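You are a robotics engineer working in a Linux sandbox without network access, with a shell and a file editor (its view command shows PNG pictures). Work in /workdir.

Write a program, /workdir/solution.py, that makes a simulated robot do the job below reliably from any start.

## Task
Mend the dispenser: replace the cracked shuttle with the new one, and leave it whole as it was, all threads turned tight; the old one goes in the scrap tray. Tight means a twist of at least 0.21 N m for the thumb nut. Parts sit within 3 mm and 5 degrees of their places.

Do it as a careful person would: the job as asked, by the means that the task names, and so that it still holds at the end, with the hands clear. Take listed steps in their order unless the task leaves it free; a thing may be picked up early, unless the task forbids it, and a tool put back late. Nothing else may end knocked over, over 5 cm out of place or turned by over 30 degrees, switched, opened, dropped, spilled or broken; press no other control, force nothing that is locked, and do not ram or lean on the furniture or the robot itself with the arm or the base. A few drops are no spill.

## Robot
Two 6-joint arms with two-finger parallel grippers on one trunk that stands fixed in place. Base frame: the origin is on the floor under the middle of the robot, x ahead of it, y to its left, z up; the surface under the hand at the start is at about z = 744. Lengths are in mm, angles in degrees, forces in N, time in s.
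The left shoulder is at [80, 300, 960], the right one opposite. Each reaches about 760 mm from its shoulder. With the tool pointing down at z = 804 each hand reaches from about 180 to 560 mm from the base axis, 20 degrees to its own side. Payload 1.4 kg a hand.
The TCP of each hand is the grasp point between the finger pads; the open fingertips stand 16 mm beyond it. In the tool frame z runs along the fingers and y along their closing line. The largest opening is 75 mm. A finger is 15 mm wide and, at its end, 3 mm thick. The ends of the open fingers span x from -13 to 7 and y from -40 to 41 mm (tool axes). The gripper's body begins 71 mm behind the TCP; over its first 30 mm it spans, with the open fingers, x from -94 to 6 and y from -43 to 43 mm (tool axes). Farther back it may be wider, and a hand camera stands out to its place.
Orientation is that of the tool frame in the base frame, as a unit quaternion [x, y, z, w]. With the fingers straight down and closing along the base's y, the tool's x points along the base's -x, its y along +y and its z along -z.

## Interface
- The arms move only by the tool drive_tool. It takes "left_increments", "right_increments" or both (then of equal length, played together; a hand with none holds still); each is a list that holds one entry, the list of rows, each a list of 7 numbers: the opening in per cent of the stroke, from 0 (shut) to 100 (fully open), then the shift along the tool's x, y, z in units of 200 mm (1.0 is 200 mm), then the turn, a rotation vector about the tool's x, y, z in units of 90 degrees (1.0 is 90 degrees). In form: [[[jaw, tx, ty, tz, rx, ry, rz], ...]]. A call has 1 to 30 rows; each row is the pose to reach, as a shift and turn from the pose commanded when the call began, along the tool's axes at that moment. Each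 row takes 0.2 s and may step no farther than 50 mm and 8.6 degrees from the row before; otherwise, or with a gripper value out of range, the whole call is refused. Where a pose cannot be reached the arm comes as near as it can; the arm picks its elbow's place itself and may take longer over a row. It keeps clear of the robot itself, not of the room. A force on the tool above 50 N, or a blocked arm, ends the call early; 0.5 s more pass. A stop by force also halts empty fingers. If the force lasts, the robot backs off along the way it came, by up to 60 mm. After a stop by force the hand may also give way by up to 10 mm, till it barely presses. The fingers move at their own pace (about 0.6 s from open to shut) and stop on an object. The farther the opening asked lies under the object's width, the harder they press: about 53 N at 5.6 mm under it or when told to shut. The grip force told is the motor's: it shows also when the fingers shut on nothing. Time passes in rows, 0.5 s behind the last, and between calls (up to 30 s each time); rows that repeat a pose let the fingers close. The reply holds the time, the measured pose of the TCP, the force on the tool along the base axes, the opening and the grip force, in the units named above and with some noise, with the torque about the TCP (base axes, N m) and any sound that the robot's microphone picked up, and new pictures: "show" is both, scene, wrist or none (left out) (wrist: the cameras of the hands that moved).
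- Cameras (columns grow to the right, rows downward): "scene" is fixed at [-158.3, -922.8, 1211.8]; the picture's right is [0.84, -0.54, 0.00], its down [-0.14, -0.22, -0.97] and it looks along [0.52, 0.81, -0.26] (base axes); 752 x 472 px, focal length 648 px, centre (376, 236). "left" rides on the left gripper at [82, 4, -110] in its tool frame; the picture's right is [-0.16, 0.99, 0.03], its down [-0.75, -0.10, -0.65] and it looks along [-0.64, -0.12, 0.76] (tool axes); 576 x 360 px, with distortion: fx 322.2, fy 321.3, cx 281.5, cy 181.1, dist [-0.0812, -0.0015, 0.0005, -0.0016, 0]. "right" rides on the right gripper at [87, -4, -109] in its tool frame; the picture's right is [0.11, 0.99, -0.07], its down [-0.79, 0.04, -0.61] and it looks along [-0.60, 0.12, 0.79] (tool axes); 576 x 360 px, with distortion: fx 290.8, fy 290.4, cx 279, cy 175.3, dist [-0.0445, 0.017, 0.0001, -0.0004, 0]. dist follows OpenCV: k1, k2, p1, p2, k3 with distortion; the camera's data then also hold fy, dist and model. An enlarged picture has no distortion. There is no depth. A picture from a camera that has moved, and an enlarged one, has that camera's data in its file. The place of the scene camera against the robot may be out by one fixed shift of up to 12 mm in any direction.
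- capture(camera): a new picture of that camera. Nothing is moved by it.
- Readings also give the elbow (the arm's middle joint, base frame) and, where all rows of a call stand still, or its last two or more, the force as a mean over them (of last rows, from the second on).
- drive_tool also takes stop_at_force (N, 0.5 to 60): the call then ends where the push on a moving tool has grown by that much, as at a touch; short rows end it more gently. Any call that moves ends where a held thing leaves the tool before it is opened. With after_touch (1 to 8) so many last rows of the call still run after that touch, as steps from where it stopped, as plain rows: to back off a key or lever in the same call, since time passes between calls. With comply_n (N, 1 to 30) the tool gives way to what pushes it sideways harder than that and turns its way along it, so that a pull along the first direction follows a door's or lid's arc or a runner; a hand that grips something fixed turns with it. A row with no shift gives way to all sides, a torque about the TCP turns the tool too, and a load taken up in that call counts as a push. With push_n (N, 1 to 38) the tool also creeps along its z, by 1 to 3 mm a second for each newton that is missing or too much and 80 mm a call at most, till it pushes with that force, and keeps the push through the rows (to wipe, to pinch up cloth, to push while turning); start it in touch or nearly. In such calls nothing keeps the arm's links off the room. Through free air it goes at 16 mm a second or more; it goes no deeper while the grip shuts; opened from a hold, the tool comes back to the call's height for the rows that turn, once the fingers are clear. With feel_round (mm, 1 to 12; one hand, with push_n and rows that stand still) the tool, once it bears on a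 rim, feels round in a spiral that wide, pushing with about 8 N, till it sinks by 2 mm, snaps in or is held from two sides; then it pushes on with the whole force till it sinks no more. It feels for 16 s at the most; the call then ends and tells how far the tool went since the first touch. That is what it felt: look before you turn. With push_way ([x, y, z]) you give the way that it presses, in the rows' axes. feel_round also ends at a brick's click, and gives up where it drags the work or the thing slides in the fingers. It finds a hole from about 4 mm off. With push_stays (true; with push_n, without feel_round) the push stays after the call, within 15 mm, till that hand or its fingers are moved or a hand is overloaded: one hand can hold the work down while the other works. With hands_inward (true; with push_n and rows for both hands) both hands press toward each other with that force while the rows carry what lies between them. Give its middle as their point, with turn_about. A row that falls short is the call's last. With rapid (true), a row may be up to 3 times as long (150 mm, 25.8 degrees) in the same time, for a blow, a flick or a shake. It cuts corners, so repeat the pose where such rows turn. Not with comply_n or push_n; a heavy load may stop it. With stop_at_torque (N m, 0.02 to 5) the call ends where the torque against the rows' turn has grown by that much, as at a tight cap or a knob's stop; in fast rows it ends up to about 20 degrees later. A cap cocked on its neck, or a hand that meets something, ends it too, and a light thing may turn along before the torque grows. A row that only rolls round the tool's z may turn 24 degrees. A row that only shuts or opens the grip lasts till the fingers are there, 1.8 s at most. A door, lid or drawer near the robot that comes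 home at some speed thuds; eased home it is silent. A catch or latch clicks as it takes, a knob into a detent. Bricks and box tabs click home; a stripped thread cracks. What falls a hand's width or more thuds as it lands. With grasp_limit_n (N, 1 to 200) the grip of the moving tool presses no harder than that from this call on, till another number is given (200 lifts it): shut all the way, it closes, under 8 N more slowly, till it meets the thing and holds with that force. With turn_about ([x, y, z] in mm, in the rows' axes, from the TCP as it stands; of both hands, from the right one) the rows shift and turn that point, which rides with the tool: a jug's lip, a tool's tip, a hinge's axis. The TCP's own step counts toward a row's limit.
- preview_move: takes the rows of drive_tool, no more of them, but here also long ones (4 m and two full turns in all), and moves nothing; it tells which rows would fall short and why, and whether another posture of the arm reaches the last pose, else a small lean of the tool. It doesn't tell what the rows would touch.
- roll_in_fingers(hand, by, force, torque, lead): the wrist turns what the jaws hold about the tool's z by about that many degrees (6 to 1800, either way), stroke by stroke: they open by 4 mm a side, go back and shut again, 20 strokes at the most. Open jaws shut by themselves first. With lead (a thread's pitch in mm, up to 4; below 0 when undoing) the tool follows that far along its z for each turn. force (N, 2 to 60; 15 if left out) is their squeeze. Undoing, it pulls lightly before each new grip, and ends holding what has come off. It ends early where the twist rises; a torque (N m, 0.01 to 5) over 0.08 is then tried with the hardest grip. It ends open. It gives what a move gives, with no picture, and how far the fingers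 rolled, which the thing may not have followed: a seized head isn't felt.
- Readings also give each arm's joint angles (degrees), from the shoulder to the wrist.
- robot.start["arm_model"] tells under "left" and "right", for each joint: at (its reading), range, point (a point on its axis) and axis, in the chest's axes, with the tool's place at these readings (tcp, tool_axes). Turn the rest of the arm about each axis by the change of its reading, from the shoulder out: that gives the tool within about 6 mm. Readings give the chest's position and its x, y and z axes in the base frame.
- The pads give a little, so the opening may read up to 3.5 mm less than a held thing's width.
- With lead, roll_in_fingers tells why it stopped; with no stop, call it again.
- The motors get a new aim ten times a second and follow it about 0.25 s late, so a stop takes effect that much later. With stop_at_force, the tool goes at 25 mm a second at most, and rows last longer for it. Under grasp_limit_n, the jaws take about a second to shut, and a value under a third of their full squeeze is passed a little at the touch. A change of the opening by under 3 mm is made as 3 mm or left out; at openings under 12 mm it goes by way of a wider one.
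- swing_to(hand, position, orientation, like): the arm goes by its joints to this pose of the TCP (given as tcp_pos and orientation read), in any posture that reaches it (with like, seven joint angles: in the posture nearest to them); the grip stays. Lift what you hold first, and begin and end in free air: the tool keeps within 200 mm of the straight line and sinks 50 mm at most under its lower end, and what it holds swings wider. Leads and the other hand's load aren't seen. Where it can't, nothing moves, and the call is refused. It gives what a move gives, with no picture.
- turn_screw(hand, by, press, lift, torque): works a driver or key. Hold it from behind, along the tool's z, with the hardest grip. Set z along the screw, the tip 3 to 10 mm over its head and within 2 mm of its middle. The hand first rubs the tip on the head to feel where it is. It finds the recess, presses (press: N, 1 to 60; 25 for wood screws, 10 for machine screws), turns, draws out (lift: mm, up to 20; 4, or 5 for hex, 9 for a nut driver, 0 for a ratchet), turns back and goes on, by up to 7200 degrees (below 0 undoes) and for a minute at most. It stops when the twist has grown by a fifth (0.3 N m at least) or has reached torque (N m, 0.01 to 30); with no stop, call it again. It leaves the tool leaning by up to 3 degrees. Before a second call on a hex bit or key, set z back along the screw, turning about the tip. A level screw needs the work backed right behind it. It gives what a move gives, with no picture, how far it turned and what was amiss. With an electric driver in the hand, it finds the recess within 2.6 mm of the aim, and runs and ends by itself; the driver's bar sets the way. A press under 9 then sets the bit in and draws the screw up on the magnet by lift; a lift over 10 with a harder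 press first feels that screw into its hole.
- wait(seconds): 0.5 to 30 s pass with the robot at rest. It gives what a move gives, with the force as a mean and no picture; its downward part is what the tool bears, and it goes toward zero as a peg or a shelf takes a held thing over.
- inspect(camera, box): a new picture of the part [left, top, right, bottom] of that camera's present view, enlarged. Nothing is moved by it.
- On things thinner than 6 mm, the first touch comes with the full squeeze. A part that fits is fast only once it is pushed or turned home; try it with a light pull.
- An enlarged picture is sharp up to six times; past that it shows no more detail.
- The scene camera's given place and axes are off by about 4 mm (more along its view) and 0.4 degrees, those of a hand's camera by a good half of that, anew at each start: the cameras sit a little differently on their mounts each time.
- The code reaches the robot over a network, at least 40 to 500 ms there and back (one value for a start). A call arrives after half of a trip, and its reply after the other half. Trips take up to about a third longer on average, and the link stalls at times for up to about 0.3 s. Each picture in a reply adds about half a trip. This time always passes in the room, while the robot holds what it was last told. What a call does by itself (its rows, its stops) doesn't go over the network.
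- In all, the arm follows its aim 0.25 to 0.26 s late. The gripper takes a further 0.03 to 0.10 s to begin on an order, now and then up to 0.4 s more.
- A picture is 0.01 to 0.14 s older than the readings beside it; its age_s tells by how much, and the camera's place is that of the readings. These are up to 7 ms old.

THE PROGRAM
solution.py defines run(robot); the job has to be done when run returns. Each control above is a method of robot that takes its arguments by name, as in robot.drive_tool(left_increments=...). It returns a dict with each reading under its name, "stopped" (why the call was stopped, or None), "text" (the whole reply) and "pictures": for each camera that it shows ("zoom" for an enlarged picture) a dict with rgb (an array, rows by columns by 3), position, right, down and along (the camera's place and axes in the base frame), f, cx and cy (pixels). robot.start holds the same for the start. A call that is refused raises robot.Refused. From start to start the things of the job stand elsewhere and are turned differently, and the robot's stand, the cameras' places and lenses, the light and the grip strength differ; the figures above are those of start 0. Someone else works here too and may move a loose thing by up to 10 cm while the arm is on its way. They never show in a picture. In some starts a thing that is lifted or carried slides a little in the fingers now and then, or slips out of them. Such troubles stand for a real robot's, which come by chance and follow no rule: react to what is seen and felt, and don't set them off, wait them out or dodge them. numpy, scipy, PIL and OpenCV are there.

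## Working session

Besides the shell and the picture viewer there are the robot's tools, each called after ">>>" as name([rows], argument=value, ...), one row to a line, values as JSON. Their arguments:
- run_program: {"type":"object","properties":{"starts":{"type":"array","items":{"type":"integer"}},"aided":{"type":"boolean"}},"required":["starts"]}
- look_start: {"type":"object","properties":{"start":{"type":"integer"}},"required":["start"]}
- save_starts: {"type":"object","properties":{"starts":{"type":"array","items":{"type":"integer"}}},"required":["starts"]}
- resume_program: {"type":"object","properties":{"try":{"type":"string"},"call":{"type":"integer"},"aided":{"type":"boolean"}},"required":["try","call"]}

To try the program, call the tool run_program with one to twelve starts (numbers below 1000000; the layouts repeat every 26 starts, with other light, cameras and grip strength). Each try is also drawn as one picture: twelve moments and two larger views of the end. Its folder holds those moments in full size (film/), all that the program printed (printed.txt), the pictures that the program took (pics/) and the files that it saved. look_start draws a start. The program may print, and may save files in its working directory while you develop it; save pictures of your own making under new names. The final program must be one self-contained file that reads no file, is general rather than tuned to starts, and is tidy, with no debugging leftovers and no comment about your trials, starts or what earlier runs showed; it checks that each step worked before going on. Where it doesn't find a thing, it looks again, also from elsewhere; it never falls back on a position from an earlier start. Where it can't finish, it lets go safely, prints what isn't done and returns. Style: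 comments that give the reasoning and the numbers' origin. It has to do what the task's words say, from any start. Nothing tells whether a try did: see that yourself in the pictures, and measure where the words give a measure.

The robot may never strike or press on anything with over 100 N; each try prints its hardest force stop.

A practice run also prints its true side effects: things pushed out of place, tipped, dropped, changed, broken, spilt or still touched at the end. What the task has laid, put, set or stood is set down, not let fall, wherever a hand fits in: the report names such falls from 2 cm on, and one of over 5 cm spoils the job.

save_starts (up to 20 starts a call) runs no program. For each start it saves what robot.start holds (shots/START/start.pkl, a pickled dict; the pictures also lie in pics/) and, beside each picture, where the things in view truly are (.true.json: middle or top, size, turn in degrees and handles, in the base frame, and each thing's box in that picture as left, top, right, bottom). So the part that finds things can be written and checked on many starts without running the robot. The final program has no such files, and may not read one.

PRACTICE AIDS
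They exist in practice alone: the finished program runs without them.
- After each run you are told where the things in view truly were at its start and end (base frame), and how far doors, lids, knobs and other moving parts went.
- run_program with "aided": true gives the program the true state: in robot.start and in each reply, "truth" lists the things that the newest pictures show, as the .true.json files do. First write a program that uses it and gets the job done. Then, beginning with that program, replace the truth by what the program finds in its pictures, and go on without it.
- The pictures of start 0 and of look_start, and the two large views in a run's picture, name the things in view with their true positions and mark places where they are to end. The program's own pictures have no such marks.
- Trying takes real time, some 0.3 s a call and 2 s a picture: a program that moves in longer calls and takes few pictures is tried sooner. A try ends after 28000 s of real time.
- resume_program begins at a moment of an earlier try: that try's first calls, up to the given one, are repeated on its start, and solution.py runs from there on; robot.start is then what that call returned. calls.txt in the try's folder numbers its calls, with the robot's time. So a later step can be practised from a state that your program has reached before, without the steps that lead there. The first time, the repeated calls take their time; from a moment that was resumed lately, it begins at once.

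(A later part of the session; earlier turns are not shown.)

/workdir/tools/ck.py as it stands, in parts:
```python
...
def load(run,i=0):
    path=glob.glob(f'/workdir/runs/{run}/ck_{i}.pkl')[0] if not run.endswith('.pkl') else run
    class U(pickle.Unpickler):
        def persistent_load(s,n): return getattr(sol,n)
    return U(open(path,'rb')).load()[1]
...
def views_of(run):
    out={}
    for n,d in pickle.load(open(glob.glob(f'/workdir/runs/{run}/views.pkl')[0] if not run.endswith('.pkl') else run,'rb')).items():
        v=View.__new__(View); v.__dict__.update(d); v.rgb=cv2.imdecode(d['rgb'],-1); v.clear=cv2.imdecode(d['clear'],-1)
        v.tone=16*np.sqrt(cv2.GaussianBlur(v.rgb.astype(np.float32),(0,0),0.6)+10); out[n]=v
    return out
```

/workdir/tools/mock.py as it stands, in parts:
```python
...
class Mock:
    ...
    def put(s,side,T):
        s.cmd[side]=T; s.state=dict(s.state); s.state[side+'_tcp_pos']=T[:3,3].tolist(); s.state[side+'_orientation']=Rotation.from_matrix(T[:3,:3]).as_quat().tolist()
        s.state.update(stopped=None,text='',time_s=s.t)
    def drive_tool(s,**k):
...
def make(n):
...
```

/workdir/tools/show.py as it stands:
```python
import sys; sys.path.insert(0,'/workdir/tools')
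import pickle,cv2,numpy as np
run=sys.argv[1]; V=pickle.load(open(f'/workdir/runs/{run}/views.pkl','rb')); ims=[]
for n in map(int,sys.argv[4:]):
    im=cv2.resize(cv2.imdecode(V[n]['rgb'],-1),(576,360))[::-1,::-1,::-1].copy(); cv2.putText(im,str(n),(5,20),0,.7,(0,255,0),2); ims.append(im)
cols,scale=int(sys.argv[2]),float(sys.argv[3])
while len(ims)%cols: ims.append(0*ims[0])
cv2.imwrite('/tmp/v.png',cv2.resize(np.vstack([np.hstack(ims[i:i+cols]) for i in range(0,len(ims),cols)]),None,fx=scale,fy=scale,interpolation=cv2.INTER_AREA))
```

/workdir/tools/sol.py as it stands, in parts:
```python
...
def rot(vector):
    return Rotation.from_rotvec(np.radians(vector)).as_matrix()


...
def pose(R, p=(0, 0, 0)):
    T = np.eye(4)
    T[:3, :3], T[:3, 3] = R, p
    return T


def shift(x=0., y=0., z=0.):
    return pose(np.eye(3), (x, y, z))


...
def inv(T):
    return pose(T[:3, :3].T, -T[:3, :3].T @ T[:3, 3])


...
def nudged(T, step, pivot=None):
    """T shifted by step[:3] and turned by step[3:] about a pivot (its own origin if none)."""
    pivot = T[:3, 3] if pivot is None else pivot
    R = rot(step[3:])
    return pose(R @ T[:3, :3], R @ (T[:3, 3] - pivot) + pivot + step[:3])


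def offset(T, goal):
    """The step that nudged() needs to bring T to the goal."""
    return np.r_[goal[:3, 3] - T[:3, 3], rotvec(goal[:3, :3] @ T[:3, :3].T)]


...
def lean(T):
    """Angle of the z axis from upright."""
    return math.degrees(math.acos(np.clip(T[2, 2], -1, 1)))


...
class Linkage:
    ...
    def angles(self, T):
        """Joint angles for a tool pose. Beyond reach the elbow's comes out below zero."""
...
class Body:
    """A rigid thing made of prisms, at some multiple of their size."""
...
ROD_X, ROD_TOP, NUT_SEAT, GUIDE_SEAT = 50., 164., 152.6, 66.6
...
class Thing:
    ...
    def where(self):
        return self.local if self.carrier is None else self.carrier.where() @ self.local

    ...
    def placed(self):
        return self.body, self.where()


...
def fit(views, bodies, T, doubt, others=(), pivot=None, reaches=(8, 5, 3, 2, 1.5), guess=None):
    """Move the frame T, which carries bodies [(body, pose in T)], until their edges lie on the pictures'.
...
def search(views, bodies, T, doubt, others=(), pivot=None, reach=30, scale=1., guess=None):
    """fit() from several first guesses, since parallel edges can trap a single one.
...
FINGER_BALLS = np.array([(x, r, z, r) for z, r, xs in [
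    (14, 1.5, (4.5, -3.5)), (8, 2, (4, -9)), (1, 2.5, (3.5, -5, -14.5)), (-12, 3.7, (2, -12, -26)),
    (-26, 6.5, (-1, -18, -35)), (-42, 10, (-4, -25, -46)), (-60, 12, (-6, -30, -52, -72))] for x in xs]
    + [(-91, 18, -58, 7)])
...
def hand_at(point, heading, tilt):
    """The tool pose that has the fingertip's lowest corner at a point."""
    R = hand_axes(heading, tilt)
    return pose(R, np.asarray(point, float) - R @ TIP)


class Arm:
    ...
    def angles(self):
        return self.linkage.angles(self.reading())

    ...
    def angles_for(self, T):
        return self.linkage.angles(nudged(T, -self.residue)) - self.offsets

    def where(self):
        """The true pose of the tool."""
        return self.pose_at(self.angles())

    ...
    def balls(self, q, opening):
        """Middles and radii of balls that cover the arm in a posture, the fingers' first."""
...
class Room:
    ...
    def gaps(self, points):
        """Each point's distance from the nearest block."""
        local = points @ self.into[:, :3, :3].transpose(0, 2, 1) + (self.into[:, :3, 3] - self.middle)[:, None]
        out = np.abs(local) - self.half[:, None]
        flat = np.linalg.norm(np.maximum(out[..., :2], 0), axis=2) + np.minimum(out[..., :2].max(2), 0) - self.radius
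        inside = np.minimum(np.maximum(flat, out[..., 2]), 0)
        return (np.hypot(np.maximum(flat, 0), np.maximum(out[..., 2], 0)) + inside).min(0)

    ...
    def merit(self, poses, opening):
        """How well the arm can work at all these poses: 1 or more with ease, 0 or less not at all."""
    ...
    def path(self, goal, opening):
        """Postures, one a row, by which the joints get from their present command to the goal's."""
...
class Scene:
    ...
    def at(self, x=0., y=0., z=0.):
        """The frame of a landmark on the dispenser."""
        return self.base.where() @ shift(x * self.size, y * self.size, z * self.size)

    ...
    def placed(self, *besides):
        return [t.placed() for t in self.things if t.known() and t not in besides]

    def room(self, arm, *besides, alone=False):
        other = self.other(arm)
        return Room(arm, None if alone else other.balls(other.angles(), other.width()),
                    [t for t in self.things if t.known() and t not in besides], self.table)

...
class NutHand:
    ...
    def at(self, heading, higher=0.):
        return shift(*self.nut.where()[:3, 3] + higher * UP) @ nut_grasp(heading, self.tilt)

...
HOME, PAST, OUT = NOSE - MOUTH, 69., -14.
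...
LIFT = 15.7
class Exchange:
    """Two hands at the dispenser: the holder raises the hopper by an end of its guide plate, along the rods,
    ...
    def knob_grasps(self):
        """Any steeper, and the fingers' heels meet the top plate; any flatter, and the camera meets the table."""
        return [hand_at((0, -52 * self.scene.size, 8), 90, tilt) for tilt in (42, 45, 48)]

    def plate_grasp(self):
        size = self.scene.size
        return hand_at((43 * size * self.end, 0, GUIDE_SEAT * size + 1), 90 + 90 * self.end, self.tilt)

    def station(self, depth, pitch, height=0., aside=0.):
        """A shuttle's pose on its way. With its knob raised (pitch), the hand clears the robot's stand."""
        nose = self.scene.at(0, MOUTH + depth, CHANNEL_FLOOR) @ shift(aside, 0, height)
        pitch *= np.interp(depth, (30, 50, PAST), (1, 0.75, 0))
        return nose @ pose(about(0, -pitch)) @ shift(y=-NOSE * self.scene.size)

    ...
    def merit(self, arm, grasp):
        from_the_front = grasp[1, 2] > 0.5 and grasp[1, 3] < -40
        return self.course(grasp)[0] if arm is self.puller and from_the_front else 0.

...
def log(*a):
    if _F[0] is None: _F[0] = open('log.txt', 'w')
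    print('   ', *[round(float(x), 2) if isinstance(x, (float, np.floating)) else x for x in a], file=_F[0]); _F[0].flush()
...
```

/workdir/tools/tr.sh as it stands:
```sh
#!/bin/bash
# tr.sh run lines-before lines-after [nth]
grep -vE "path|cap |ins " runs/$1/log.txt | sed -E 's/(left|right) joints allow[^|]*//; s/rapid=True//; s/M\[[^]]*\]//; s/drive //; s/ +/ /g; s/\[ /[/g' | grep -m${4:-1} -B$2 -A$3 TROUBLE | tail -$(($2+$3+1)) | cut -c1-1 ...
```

View /tmp/v.png

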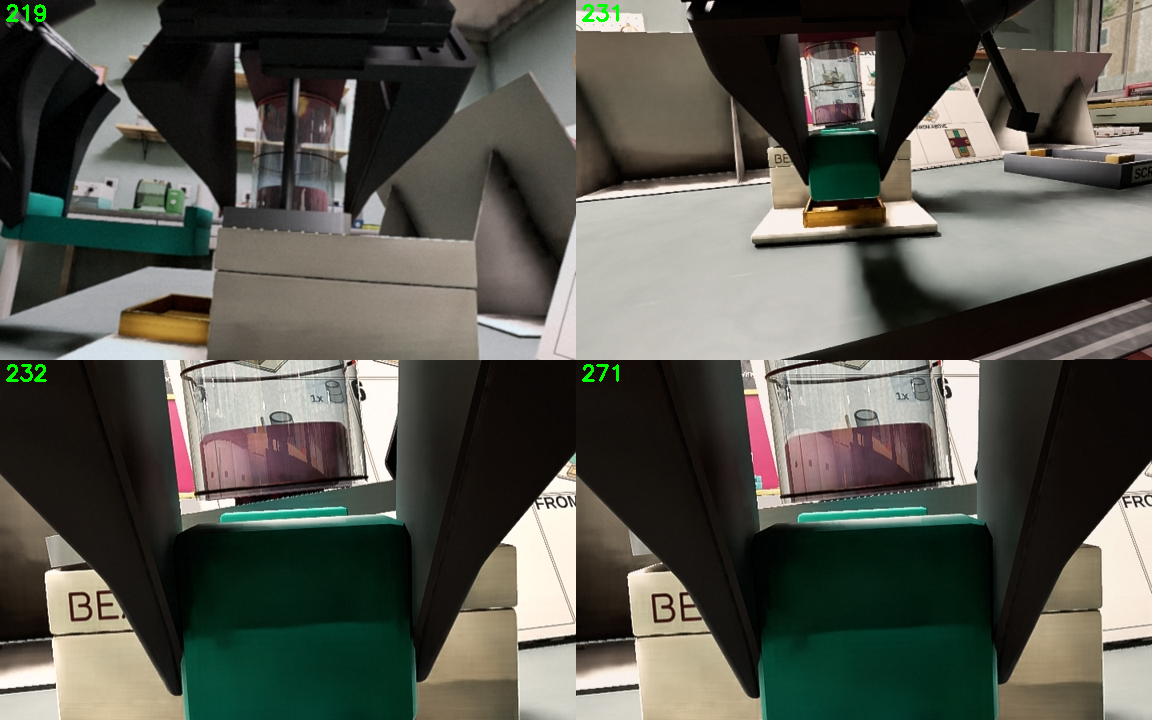

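```bash
cd /workdir && cat > tools/wr.py <<'EOF'
import pickle,sys,re,numpy as np
for run in sys.argv[1:]:
    rec=pickle.load(open(f'{run}/rec.pkl','rb')); out=[]; on=False; ref={}
    for l in open(f'{run}/log.txt'):
        on|='STEP 7' in l
        if not on: continue
        m=re.match(r'\s*#(\d+) (\w+)',l); w=l.split()
        if m and m[2]=='cap':
            th=[t for t in rec[int(m[1])-1][2].get('truth',[]) if 'centre' in t]; b=[t for t in th if t['name']=='top plate']
            if b:
                a=np.radians(b[0]['yaw']); s=''
                for t in th:
                    if t['name']=='thumb nut':
                        k='AB'[int((np.array(t['centre'])-b[0]['centre'])[:2]@[np.cos(a),np.sin(a)]<0)]; y=t['yaw']-b[0]['yaw']
                        d=(ref.get(k,y)-y+60)%360-60; ref[k]=y
                        if abs(d)>1: s+=f'{k}{d:.0f}'
                if s: out.append(f'({s})')
        if w[0]=='WRING': out.append(('' if w[1]=='True' else '~')+f'{float(w[2]):.0f}'+{'0.1':'','0.33':'*'}.get(w[3],'a'))
    if out: print(run[-3:],*out)
EOF
python3 tools/wr.py runs/020*
cat > tools/fric.py <<'EOF'
import sys,re; sys.path.insert(0,'/workdir/tools')
from ck import *
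for run in sys.argv[1:]:
    j=load(run.split('/')[-1],0); rec=pickle.load(open(run+'/rec.pkl','rb'))
    for arm in j.arms:
        s=arm.side; rd=lambda r:pose(Rotation.from_quat(r[s+'_orientation']).as_matrix(),r[s+'_tcp_pos'])
        cmd=None; G=[]; L=[]
        for c,a,r in rec:
            if c=='swing_to' and a['hand']==s: cmd=pose(Rotation.from_quat(a['orientation']).as_matrix(),a['position'])
            if s+'_increments' in a and cmd is not None:
                rows=np.array(a[s+'_increments'][0]); Ts=[cmd]+[cmd@pose(rot(x[4:]*90),x[1:4]*200) for x in rows]; cmd=Ts[-1]
                Q=np.array([arm.linkage.angles(T) for T in Ts[-4:]]); e=arm.linkage.angles(rd(r))-Q[-1]
                if rows[-1,0]==0: continue
                d=np.diff(Q,axis=0)
                if len(rows)>=6 and (d[-1]*d[-2]<0).all(): G.append(e)
                else: L.append(np.where(np.abs(d[-1])>1.5,-e*np.sign(d[-1]),np.nan))
        if len(G)>3: print(run[-3:],s[0],'lag',np.nanmedian(L,0),'glide mean',np.median(G,0),'sd',np.std(G,0),len(G))
EOF
python3 tools/fric.py runs/020*
```

```text
105 ~149 (A149) ~150 (B151) ~150 (A151) ~149 (B149) 112 (B-3A111) 9 (B9) ~24* (A25) 19* (B19) 0* 1* 0* 1*
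106 ~140 (A139) ~123 (B124) 128 (A128) 92 (B87) ~26* (A25) ~26* (B26) 1* ~26* (B26) 1* ~26* (B25) 0a 4a
107 ~130 (A130) ~148 (B148) ~129 (A131) 20 (B20) 16 (A16) 11 (B11) ~25* (A24) 7* (B7) 3* (A3) 1* 1* 1*
109 ~149 (A149) ~149 (B148) ~149 (A150) 73 (B74) 95 (A96) 2 (B2) ~25* (A25) 1* ~25* (A25) 0* ~24* (A24) -0* 1a 0a
113 ~149 (A148) ~149 (B150) ~149 (A149) ~149 (B147) 2 (A2) 11 (B11) 5* (A5) ~25* (B24) 2* 3* (B4) 2* 1*
114 ~149 (A148) ~150 (B151) 97 (A99) 11 (B10) 24* (A23) 21* (B21) 1* 3*
115 ~139 (A141) ~129 (B129) 116 (A115) 67 (B67) 6* (A5) ~25* (B24) 1* ~25* (B17) 1* 1* 1* 1*
117 ~139 (A140) ~149 (B149) 118 (A117) ~149 (B148) 1 (A-2) 12 (B12) 2* ~26* (B26) 1* ~25* (B25) 1* ~25* (B25) 0a 1a
105 l lag [0.29 0.48 0.42 0.37 0.37 0.33] glide mean [ 0.08 -0.02  0.01  0.1   0.09  0.11] sd [0.11 0.26 0.49 0.35 0.12 0.15] 30
105 r lag [0.17 0.39 0.44 0.4  0.5  0.47] glide mean [-0.03  0.04 -0.18  0.21 -0.11  0.03] sd [0.08 0.06 0.25 0.32 0.16 0.16] 4
106 l lag [0.11 0.35 0.47 0.44 0.27 0.29] glide mean [-0.04 -0.08  0.06 -0.01  0.05  0.01] sd [0.1  0.19 0.31 0.24 0.13 0.12] 32
106 r lag [0.24 0.4  0.38 0.37 0.41 0.39] glide mean [-0.01 -0.02  0.03 -0.07 -0.04  0.13] sd [0.09 0.03 0.18 0.21 0.08 0.05] 6
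107 l lag [0.19 0.34 0.36 0.34 0.36 0.5 ] glide mean [ 0.02  0.23 -0.33  0.22  0.08  0.06] sd [0.1  0.25 0.49 0.38 0.12 0.19] 27
107 r lag [0.16 0.38 0.11 0.48 0.44 0.4 ] glide mean [-0.05 -0.1   0.32 -0.17 -0.   -0.01] sd [0.11 0.23 0.27 0.26 0.08 0.12] 7
108 l lag [0.21 0.27 0.5  0.32 0.28 0.41] glide mean [ 0.01  0.   -0.07 -0.2   0.02 -0.13] sd [0.1  0.17 0.26 0.42 0.07 0.33] 14
108 r lag [0.13 0.41 0.07 0.47 0.18 0.28] glide mean [-0.05  0.    0.12 -0.15  0.01 -0.05] sd [0.04 0.1  0.24 0.22 0.09 0.1 ] 7
109 l lag [0.23 0.54 0.49 0.4  0.22 0.24] glide mean [ 0.06 -0.1   0.12 -0.1   0.06  0.09] sd [0.1  0.13 0.21 0.21 0.07 0.13] 26
109 r lag [0.25 0.37 0.43 0.16 0.34 0.35] glide mean [ 0.   -0.08 -0.08  0.06  0.03  0.08] sd [0.09 0.15 0.23 0.29 0.07 0.12] 9
110 l lag [0.22 0.33 0.23 0.32 0.24 0.29] glide mean [ 0.05 -0.06  0.05 -0.06 -0.02  0.01] sd [0.08 0.06 0.17 0.27 0.12 0.1 ] 11
110 r lag [0.25 0.48 0.39 0.29 0.28 0.34] glide mean [-0.08 -0.17  0.08  0.06  0.08  0.01] sd [0.05 0.03 0.14 0.21 0.11 0.11] 4
113 l lag [0.25 0.39 0.32 0.3  0.28 0.35] glide mean [ 0.13 -0.06  0.04 -0.09  0.11  0.13] sd [0.08 0.21 0.27 0.18 0.12 0.1 ] 25
113 r lag [ 0.2   0.29 -0.03  0.45  0.27  0.3 ] glide mean [-0.06  0.16  0.01 -0.05  0.07 -0.02] sd [0.08 0.36 1.   0.73 0.16 0.12] 4
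114 l lag [0.34 0.53 0.52 0.22 0.48 0.41] glide mean [-0.   -0.24  0.32 -0.07  0.14  0.05] sd [0.14 0.32 0.53 0.36 0.11 0.13] 25
114 r lag [0.18 0.37 0.13 0.2  0.27 0.25] glide mean [ 0.04 -0.18  0.04  0.05 -0.    0.07] sd [0.06 0.1  0.25 0.23 0.1  0.08] 8
115 l lag [0.26 0.4  0.32 0.2  0.45 0.29] glide mean [ 0.06  0.01 -0.01  0.13  0.07  0.09] sd [0.08 0.19 0.34 0.29 0.1  0.07] 24
115 r lag [0.26 0.4  0.25 0.37 0.2  0.39] glide mean [-0.   -0.03 -0.07 -0.04 -0.06  0.07] sd [0.07 0.13 0.2  0.2  0.13 0.1 ] 9
117 l lag [0.12 0.41 0.32 0.28 0.28 0.27] glide mean [ 0.01 -0.11  0.2  -0.07  0.05  0.  ] sd [0.1  0.19 0.34 0.26 0.14 0.14] 28
117 r lag [0.12 0.33 0.29 0.18 0.36 0.44] glide mean [ 0.04 -0.12 -0.02  0.08  0.13 -0.06] sd [0.09 0.18 0.13 0.15 0.14 0.1 ] 7
```

```bash
cd /workdir && cat > tools/gap.py <<'EOF'
import pickle,sys,re,numpy as np
for run in sys.argv[1:]:
    rec=pickle.load(open(f'{run}/rec.pkl','rb')); out=[]; z0=None; cur=None; w0=0
    for l in open(f'{run}/log.txt'):
        m=re.match(r'\s*#(\d+) (\w+)',l); w=l.split()
        if m and m[2]=='cap':
            th={t['name']:t for t in rec[int(m[1])-1][2].get('truth',[]) if 'centre' in t}
            if 'guide plate' in th:
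                g=th['guide plate']; z0=z0 or g['centre'][2]; cur=f"[{g['centre'][2]-z0:.0f}/{g['tilt']}°]"
            else: cur='[?]'
        if w and w[0]=='LIFT': w0=w[1]; s=w[3]
        if w and w[0]=='GAP': out.append(f'w{w0} s{s} G{w[1]}{cur}')
        if w and w[0]=='ENTER': out.append(f'E{w[3]}')
        if w[:3]==['refine','new','shuttle'] and cur and cur[1] not in '0?-' and out and out[-1][0]=='E': out.append(cur)
    if out: print(run[-3:],*out)
EOF
python3 tools/gap.py runs/018* runs/020*; grep -h "NOSE\|ENTER" runs/020_start105/log.txt runs/020_start117/log.txt; python3 tools/show.py 020_start105 2 1 $(grep -B6 "GAP" runs/020_start105/log.txt | grep -o "#[0-9]* ins" | tr -dc '0-9\n' | sed -n '1p;4p')
```

```text
rt0 w3.53 s6.93 G0.36[15/0°] w3.56 s6.85 G1.25[15/0°] E10.85 [16/0°]
t19 w2.77 s6.35 G-0.98[15/2°] w3.02 s6.33 G1.17[14/0°] E5.02 w3.02 s6.33 G0.06[15/0°] E6.8 [15/0°]
rt3 w3.12 s6.29 G-3.26[17/3°] w3.03 s6.3 G-0.04[16/0°] w3.03 s6.36 G0.53[16/0°] E9.29 [16/0°]
rt7 w4.49 s9.73 G3.53[13/0°] w4.33 s5.94 G2.2[15/0°] E9.21 [17/1°]
105 w3.11 s9.98 G1.2[14/1°] w3.04 s10.01 G1.46[14/1°] E1.34 w3.15 s10.01 G-0.18[15/0°] E1.19 w3.15 s10.01 G-0.09[15/1°] E0.89 w3.15 s10.01 G0.02[15/1°] E10.66 [15/1°]
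106 w2.72 s12.79 G1.8[13/0°] w2.59 s12.71 G2.84[12/0°] E8.76 [14/0°]
107 w3.21 s6.35 G0.74[15/0°] w3.36 s6.4 G1.75[14/0°] E10.0 [16/0°]
108 w3.69 s5.47 G1.04[14/0°]
109 w2.94 s13.03 G3.55[12/0°] w3.11 s13.19 G3.31[12/1°] E9.96 [16/1°]
110 w3.07 s7.22 G1.97[13/0°] w2.87 s7.22 G1.95[14/0°] E8.82 [15/0°]
113 w2.36 s8.54 G0.71[14/0°] w2.91 s8.58 G1.74[13/1°] E8.72 [14/0°]
114 w3.0 s9.72 G1.76[14/1°] w2.75 s9.67 G1.72[14/0°] E10.5 [15/0°]
115 w5.13 s12.53 G3.54[13/1°] w5.13 s12.26 G6.31[8/6°] w5.81 s12.36 G6.2[9/4°] E8.36 [15/4°]
117 w2.77 s10.13 G2.09[14/0°] w2.43 s10.11 G2.33[14/0°] E0.78 w2.95 s10.12 G0.18[16/0°] E0.5 w2.95 s10.12 G0.45[16/0°] E0.97 w2.95 s10.12 G0.32[16/0°] E9.17 [16/0°]
    NOSE [-0.47 -2.89  2.18]
    ENTER 0 2 1.34
    NOSE [-0.82 -4.7   0.52]
    ENTER 0 2 1.19
    NOSE [ 1.48 -4.25  2.08]
    ENTER 0.8 2.5 0.89
    NOSE [-0.5  -3.17  2.61]
    ENTER -0.8 2.5 10.66
    NOSE [ 0.18 -4.06  2.5 ]
    ENTER 0 2 0.78
    NOSE [ 0.32 -4.26  0.8 ]
    ENTER 0 2 0.5
    NOSE [ 1.63 -4.22  2.92]
    ENTER 0.8 2.5 0.97
    NOSE [-0.01 -3.58  2.04]
    ENTER -0.8 2.5 9.17
```

View /tmp/v.png

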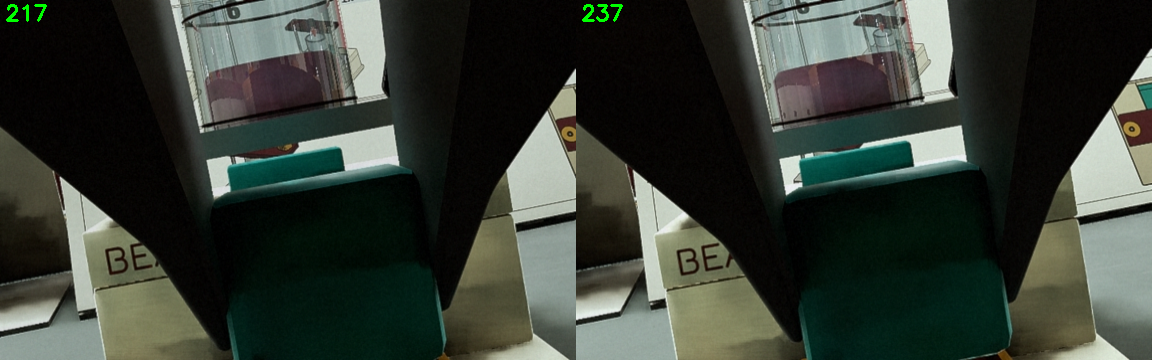

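```bash
cd /workdir && cat > /tmp/x.py <<'EOF'
import sys; sys.path.insert(0,'/workdir/tools')
from mock import *
sol.log=lambda *a:None
def course(s,grasp):
    scene=s.scene
    holding = scene.room(s.holder, scene.base, *[t for t in scene.things if t.carrier], alone=True)
    grips = [scene.at(x * s.end, 0, z) @ s.plate_grasp() for x, z in ((0, LIFT), (0, 0), (45, 20))]
    hold = holding.merit(grips, scene.hopper.width + 14)
    if hold<=0: return hold,0,0,0,0
    p,r=s.holder.balls(s.holder.angles_for(grips[1]),60); n=2*len(FINGER_BALLS)
    body=(scene.room(s.holder,alone=True).gaps(p)-r)[n:].min()
    home=scene.room(s.puller, scene.old, scene.new, alone=True).merit([s.station(HOME, 0) @ grasp], 32)
    scene.hopper.local=shift(z=LIFT); room=scene.room(s.puller, scene.old, scene.new, alone=True); scene.hopper.local=np.eye(4)
    room.other = s.holder.balls(s.holder.angles_for(grips[0]), scene.hopper.width)
    way,pitch=max((room.merit([s.station(d, pitch) @ grasp for d in (OUT, 12, 30, 50, 60, PAST)],32)-pitch/100,pitch) for pitch in (0,4,8,12))
    return min(hold,home,way),hold,way,pitch,body
for n in map(int,sys.argv[1:]):
    j=make(n); s=Exchange.__new__(Exchange); s.scene=j; out=[]
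    for nut,x in zip(j.nuts,(-28,28)): nut.put(j.at(x,0,NUT_SEAT),j.top)
    for X in (43,35,28):
        s.plate_grasp=lambda: hand_at((X*j.size*s.end,0,GUIDE_SEAT*j.size+1),90+90*s.end,s.tilt); o=[]
        for s.holder,s.end,s.tilt in itertools.product(j.arms,(-1,1),(66,61,56)):
            o+=[(course(s,g),s.holder.side[0],s.tilt,round(180-lean(g))) for g in s.knob_grasps()]
        b=max(o); out.append(f"{X}: {b[0][0]:.2f} (h{b[0][1]:.1f} w{b[0][2]:.1f} p{b[0][3]} b{b[0][4]:.0f}) {b[1]}{b[2]}/{b[3]}")
    print(n,*out,sep=' | ',flush=True)
EOF
python3 /tmp/x.py 0 1 2 4 5 8 9 11 > /tmp/m1 & python3 /tmp/x.py 12 14 15 17 20 22 23 > /tmp/m2; wait; cat /tmp/m1 /tmp/m2
```

```text
0 | 43: 1.47 (h1.5 w1.5 p0 b28) l61/48 | 35: 1.38 (h1.4 w1.5 p0 b26) l66/48 | 28: 1.23 (h1.4 w1.2 p0 b20) l66/48
1 | 43: 1.20 (h1.4 w1.2 p0 b31) r61/48 | 35: 0.96 (h1.0 w1.2 p0 b30) r66/48 | 28: 0.96 (h1.0 w1.0 p0 b24) r66/48
2 | 43: 1.19 (h1.2 w1.4 p0 b30) r66/48 | 35: 1.16 (h1.2 w1.2 p0 b31) r66/48 | 28: 0.92 (h1.2 w0.9 p0 b25) r66/48
4 | 43: 0.99 (h1.2 w1.0 p12 b33) r66/42 | 35: 0.81 (h1.2 w0.8 p12 b26) r66/42 | 28: 0.60 (h1.2 w0.6 p12 b20) r66/45
5 | 43: 1.13 (h1.5 w1.1 p0 b32) r61/48 | 35: 1.10 (h1.1 w1.2 p0 b31) r66/48 | 28: 0.93 (h1.1 w0.9 p0 b25) r66/48
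8 | 43: 1.32 (h1.5 w1.3 p12 b31) l66/45 | 35: 1.08 (h1.5 w1.1 p12 b25) l66/48 | 28: 0.85 (h1.5 w0.8 p8 b20) l66/42
9 | 43: 0.76 (h0.8 w1.0 p0 b23) l56/48 | 35: 0.75 (h1.1 w0.7 p0 b16) l56/48 | 28: 0.58 (h1.3 w0.6 p0 b10) l56/48
11 | 43: 1.36 (h1.4 w1.5 p4 b27) r61/48 | 35: 1.37 (h1.4 w1.5 p4 b25) r66/48 | 28: 1.27 (h1.4 w1.3 p0 b20) r66/48
12 | 43: 0.33 (h1.1 w0.3 p12 b22) r61/42 | 35: 0.33 (h0.4 w0.3 p12 b8) r66/42 | 28: 0.31 (h0.3 w0.3 p12 b6) r66/42
14 | 43: 1.02 (h1.5 w1.0 p12 b34) r66/42 | 35: 0.86 (h1.4 w0.9 p12 b28) r66/45 | 28: 0.76 (h1.3 w0.8 p8 b21) r66/42
15 | 43: 0.98 (h1.2 w1.0 p12 b37) l66/45 | 35: 0.66 (h1.2 w0.7 p12 b30) l66/45 | 28: 0.53 (h1.2 w0.5 p8 b24) l66/42
17 | 43: 0.92 (h1.3 w0.9 p12 b26) r66/42 | 35: 0.92 (h1.3 w0.9 p12 b24) r66/42 | 28: 0.61 (h1.3 w0.6 p12 b19) r66/42
20 | 43: 0.97 (h1.3 w1.0 p0 b24) l56/48 | 35: 1.00 (h1.1 w1.0 p0 b23) l61/48 | 28: 0.77 (h1.3 w0.8 p0 b16) l61/48
22 | 43: 1.02 (h1.0 w1.3 p0 b20) r61/48 | 35: 1.00 (h1.3 w1.0 p0 b23) r61/48 | 28: 0.77 (h1.3 w0.8 p0 b16) r61/48
23 | 43: 0.76 (h0.8 w1.0 p12 b15) r66/45 | 35: 0.76 (h1.0 w0.8 p8 b19) r66/42 | 28: 0.52 (h1.0 w0.5 p8 b24) r66/45
```

View /workdir/runs/020_start115/o0232_hop.jpg

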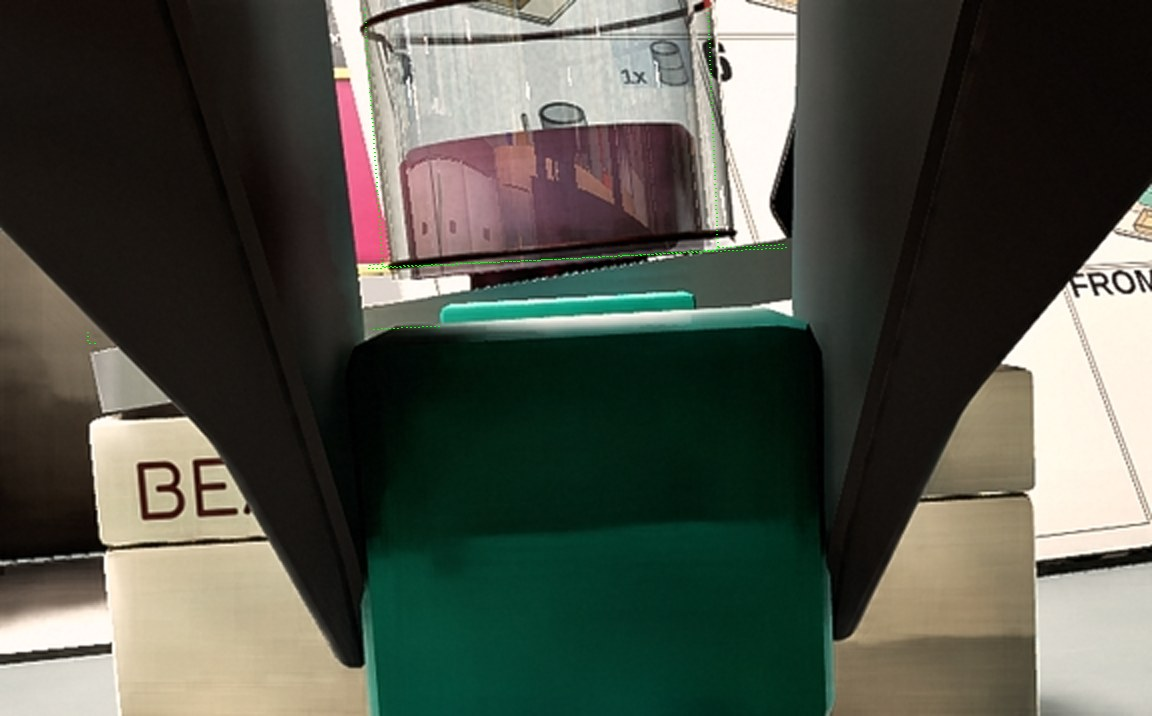

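```bash
cd /workdir && cat > /tmp/g.py <<'EOF'
import sys,re; sys.path.insert(0,'/workdir/tools')
from ck import *
for run in sys.argv[1:]:
    run=run.split('/')[-1]
    if not glob.glob(f'/workdir/runs/{run}/ck_3.pkl'): continue
    j=load(run,3); V=views_of(run); rec=pickle.load(open(f'/workdir/runs/{run}/rec.pkl','rb')); out=[]; z0=None; k=j.size
    plate=Body(j.hopper.body.prisms[:1],k)
    for l in open(f'/workdir/runs/{run}/log.txt'):
        m=re.match(r'\s*#(\d+) (\w+) (\w+)',l); w=l.split()
        if w and w[0]=='EXCHANGE': end=int(w[3])
        if m and m[2]=='ins': views.append(V[int(m[1])])
        if m and m[2]=='cap' and int(m[1]) in V:
            views=[V[int(m[1])]]; arm=j.arms[m[3]=='right']
            th={t['name']:t for t in rec[int(m[1])-1][2].get('truth',[]) if 'centre' in t}
            if 'guide plate' in th: g=th['guide plate']; z0=z0 or g['centre'][2]; cur=f"[{g['centre'][2]-z0:.0f}/{g['tilt']}]"
        if w and w[0]=='GAP':
            pivot=j.at(46*end,0,GUIDE_SEAT+LIFT+4)[:3,3]; T0=j.at(z=LIFT)@shift(z=-min(float(w[1]),3))
            sh=views[0].camera@inv(arm.mount)@inv(hand_at((0,-52*k,8),90,45))
            others=[j.base.placed(),(j.new.body,sh)]; sc=math.sqrt(views[-1].focal[0]/views[0].focal[0]); res=[]
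            for tilt in (0,3,6):
                G=nudged(T0,np.r_[0,0,0,-end*tilt*T0[:3,1]],pivot)
                res.append(fit(views[::-1],[(plate,np.eye(4))],T0,(0.5,0.05,1,0.05,4,0.05),others,pivot,(4*sc,2.5*sc,2,1.5),G))
            T,s=max(res,key=lambda r:r[1]); o=offset(np.eye(4),inv(j.base.where())@T)
            out.append(f"{cur} {o[2]:.1f}/{-end*o[4]:.1f} s{s:.2f}")
    print(run[-3:],*out,sep=' | ')
EOF
python3 /tmp/g.py runs/018* runs/020*
```

```text
rt0 | [15/0] 15.9/0.3 s0.88 | [15/0] 15.1/-0.4 s0.94
t19 | [15/2] 16.0/0.1 s0.83 | [14/0] 13.9/-0.1 s0.81 | [15/0] 15.0/-0.2 s0.86
rt3 | [17/3] 18.1/0.3 s0.86 | [16/0] 15.4/-0.1 s0.91 | [16/0] 15.1/0.0 s0.88
rt7 | [13/0] 13.0/0.3 s0.92 | [15/0] 14.4/-0.5 s0.81
105 | [14/1] 13.6/0.1 s0.93 | [14/1] 13.4/0.2 s0.87 | [15/0] 15.1/0.4 s0.82 | [15/1] 15.0/0.6 s0.73 | [15/1] 15.0/0.7 s0.72
106 | [13/0] 12.8/0.8 s0.92 | [12/0] 11.5/0.4 s0.81
107 | [15/0] 14.8/-0.1 s0.77 | [14/0] 14.1/0.0 s0.88
108 | [14/0] 15.3/0.1 s0.74
109 | [12/0] 11.0/0.2 s0.82 | [12/1] 10.9/0.5 s0.97
110 | [13/0] 13.0/0.3 s0.86 | [14/0] 13.3/-0.5 s0.84
113 | [14/0] 14.7/0.2 s0.80 | [13/1] 13.4/0.5 s0.98
114 | [14/1] 13.7/0.2 s0.82 | [14/0] 14.0/-0.0 s0.74
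115 | [13/1] 12.8/0.5 s0.83 | [8/6] 10.2/1.1 s0.79 | [9/4] 8.7/3.6 s0.84
117 | [14/0] 13.8/1.1 s0.79 | [14/0] 13.4/-0.2 s0.79 | [16/0] 15.7/0.0 s0.86 | [16/0] 15.5/-0.0 s0.83 | [16/0] 15.6/0.2 s0.76
```

```bash
cd /workdir && python3 - <<'EOF'
import pickle
rec=pickle.load(open('/workdir/runs/020_start108/rec.pkl','rb'))
calls=[(c,a) for c,a,r in rec[242:251] if c=='drive_tool']
open('/workdir/solution.py','w').write(f'''import cv2
CALLS={calls!r}
def run(robot):
    def see(n):
        r=robot.capture(camera='scene'); print(n,r.get('time_s'),[(t['centre'],t['tilt']) for t in r['truth'] if t['name'] in('thumb nut','top plate') and 'centre' in t])
    see('s')
    for i,(c,a) in enumerate(CALLS):
        r=robot.drive_tool(**a); print('heard' in r['text']); see(i)
    open('/nonexistent/x')
''')
EOF
sed -n 240,253p runs/020_start108/calls.txt | cut -c1-120
```

```text
240 555.4 s drive_tool
241 556.7 s drive_tool
242 557.0 s capture
243 560.5 s drive_tool
244 560.9 s capture
245 562.4 s drive_tool
246 565.1 s drive_tool
247 565.5 s capture
248 567.9 s drive_tool
249 569.7 s drive_tool
250 570.1 s capture
251 573.3 s drive_tool
252 575.7 s drive_tool
253 577.8 s drive_tool
```

>>> resume_program(try="020_start108", call=242, aided=true)

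```text
start 108: the program crashed; ended at 576 s after 13 calls; force stops 0; side effects: mend shuttle is still touched; mend guide is still touched; picture: runs/021_start108/film.png
truly, at the start (base frame, mm): dispenser base middle [465.0, 187.0, 820.0], turned -77.0 degrees; shuttle middle [391.0, -6.0, 751.0], turned 35.0 degrees; guide plate middle [471.0, 188.0, 809.0], turned -77.0 degrees; pink hopper cone middle [471.0, 188.0, 818.0], turned -77.0 degrees; hopper tube middle [471.0, 188.0, 849.0], turned -77.0 degrees; top plate middle [471.0, 188.0, 896.0], turned -77.0 degrees; thumb nut middle [459.0, 239.0, 901.0], turned -77.0 degrees; thumb nut middle [483.0, 138.0, 901.0], turned -77.0 degrees; cracked shuttle middle [474.0, 189.0, 803.0], turned -77.0 degrees; scrap tray top [478.0, -242.0, 739.0], turned -105.0 degrees; scrap tray middle [478.0, -242.0, 749.0], turned -105.0 degrees; folded pink t-shirt middle [393.0, -677.0, 765.0], turned -94.0 degrees; dispenser leaflet middle [764.0, -125.0, 874.0], turned -95.0 degrees; folded pink t-shirt middle [397.0, -685.0, 745.0], turned -96.0 degrees; spinner leaflet middle [805.0, 314.0, 874.0], turned 85.0 degrees
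truly, at the end (base frame, mm): dispenser base middle [464.0, 185.0, 820.0], turned -76.0 degrees; shuttle middle [358.0, 154.0, 814.0], turned -76.0 degrees; guide plate middle [469.0, 187.0, 815.0], turned -76.0 degrees; pink hopper cone middle [469.0, 187.0, 825.0], turned -76.0 degrees; hopper tube middle [469.0, 187.0, 856.0], turned -76.0 degrees; top plate middle [469.0, 186.0, 902.0], turned -76.0 degrees; thumb nut middle [464.0, 213.0, 909.0], turned 45.0 degrees; thumb nut middle [476.0, 159.0, 907.0], turned 46.0 degrees; cracked shuttle middle [468.0, -229.0, 766.0], turned -104.0 degrees; scrap tray top [478.0, -242.0, 739.0], turned -105.0 degrees; spinner leaflet middle [805.0, 314.0, 874.0], turned 85.0 degrees; scrap tray middle [478.0, -242.0, 749.0], turned -105.0 degrees
s None [([469.0, 187.0, 896.0], 0), ([464.0, 214.0, 901.0], 0), ([476.0, 160.0, 901.0], 0)]
False
0 None [([469.0, 187.0, 896.0], 0), ([464.0, 214.0, 901.0], 0), ([476.0, 160.0, 901.0], 0)]
False
1 None [([469.0, 187.0, 896.0], 0), ([464.0, 214.0, 901.0], 0), ([476.0, 160.0, 901.0], 0)]
False
2 None [([469.0, 187.0, 896.0], 0), ([464.0, 214.0, 901.0], 0), ([476.0, 160.0, 901.0], 0)]
False
3 None [([469.0, 187.0, 896.0], 0), ([464.0, 214.0, 901.0], 0), ([476.0, 160.0, 901.0], 0)]
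False
4 None [([469.0, 187.0, 896.0], 0), ([464.0, 214.0, 901.0], 0), ([476.0, 160.0, 901.0], 0)]
False
5 None [([469.0, 186.0, 902.0], 1), ([464.0, 213.0, 909.0], 1), ([476.0, 159.0, 907.0], 1)]
Traceback (most recent call last):
  File "solution.py", line 9, in run
    open('/nonexistent/x')
    ~~~~^^^^^^^^^^^^^^^^^^
FileNotFoundError: [Errno 2] No such file or directory: '/nonexistent/x'
```

```bash
cd /workdir && python3 - <<'EOF'
import glob,re
for f in sorted(glob.glob('/workdir/runs/0[12][80]_*/log.txt')):
    L=[l for l in open(f) if not re.match(r'\s*(path)',l)]; out=[]; step=0
    for i,l in enumerate(L):
        if 'STEP' in l: step=l.split()[1]
        if 'glide miss' in l and i+1<len(L) and re.search(r' 2r .* g0\.\d',L[i+1]) and re.search(r' [1-4]r ',L[i-2]) and re.search(r'g[3-6]\d',L[i-1]):
            v=[float(x) for x in l[l.index('[')+1:l.index(']')].split()]; out.append(f'{step}:{v[2]:.1f}')
    if out: print(f.split('/')[-2],*out)
EOF
grep -h "refine scrap tray" runs/020*/log.txt | cut -c1-90; tools/tr.sh 020_start109 8 3
```

```text
018_start0 1:-5.0 2:-3.7 3:-1.1 4:-5.6
018_start19 1:-4.2 2:-3.3 3:-1.5
018_start3 1:-4.6 2:-3.9 3:-2.5
018_start7 1:-4.1 2:-3.3 3:-6.2
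020_start105 1:-3.8 2:-2.8 3:-0.7 4:-4.0 4:-2.6
020_start106 1:-2.6 2:-2.5 3:-8.1 3:-0.8
020_start107 1:-4.5 2:-3.8 3:-1.5
020_start108 1:-3.8 2:-2.9 3:-4.6 4:-0.1 4:-0.6 4:-0.3 4:-0.8 4:-0.1 4:-6.2
020_start109 1:-3.9 2:-3.6 3:-8.5 3:-7.0
020_start110 1:-4.0 2:-3.5 3:-1.5 4:-3.3
020_start113 1:-5.4 2:-3.7 3:-2.8
020_start114 1:-3.3 2:-2.7 3:-9.6 3:-2.9 4:-3.0
020_start115 1:-3.5 2:-4.2 3:-5.6 4:-2.1 4:3.3
020_start116 1:-3.3 2:-3.9
020_start117 1:-4.4 2:-2.0 3:-3.3 4:-6.6 4:-3.8
    refine scrap tray 0.89 [ 5.25 -0.78  9.59  0.42 -0.52 -0.17]
    refine scrap tray 0.82 [-0.   12.98  5.1   0.36  0.15 -1.09]
    refine scrap tray 0.9 [ 1.87  1.97 -0.64 -0.46 -0.06 -0.57]
    refine scrap tray 0.8 [ 3.03 10.06 -1.51  0.56  0.86 -0.39]
    refine scrap tray 0.9 [ 6.36  7.24  8.54  0.07 -0.37  0.6 ]
    refine scrap tray 0.86 [-4.44  1.36 -9.99 -0.52 -0.03 -0.86]
    refine scrap tray 0.75 [-0.76 -1.36 -1.47  0.1   0.07 -0.83]
    refine scrap tray 0.71 [-12.12  -1.96   2.15  -0.67   1.01   0.08]
    refine scrap tray 0.85 [-4.3   3.75  6.5   0.52  0.58 -0.36]
    refine scrap tray 0.53 [15.22 -4.54  0.21 -0.2   0.58 -0.22]
    refine scrap tray 0.82 [ 4.37 -2.24 -4.53  0.01 -0.34 -1.06]
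 look left 0.92 res [-0. 0.22 0.99 0.39 0.01 -0. ] moved [5.33 0.19]
 refine cracked shuttle 0.84 [0.41 0.75 0.1 -0.16 -0.1 -0.17]
 PLAN 0.59 left tilt 47.75 [0.18 -56.78 22.14] None
 #153 L 1r t345.1 p[392.2,378.3,818.2] F[1.4,0.5,-2.4] w28.8 g56.9 
 #154 L 30r t352.0 p[434.0,-81.2,994.1] F[-4.0,7.5,-2.7] w28.8 g56.5 
 #155 L 7r t354.1 p[460.8,-170.5,833.2] F[2.2,-3.5,0.2] w28.8 g57.0 
 refine cracked shuttle 0.84 [0.53 1.79 0.04 0.2 -0.2 0.06]
 refine scrap tray 0.9 [6.36 7.24 8.54 0.07 -0.37 0.6 ]
 TROUBLE scrapping the cracked shuttle the hand can't get into the scrap tray
 PLAN 0.54 left tilt 47.55 [-0.34 -58.5 22.3 ] (array([546. , -38. , 746.94]), -89.59106056736984)
 #157 L 8r t369.1 p[494.4,-41.9,822.1] F[-3.0,3.4,0.6] w28.8 g57.1 
 #158 L 6r t371.0 p[495.1,-40.0,809.8] F[-1.7,1.8,-0.5] w28.8 g57.2 
```

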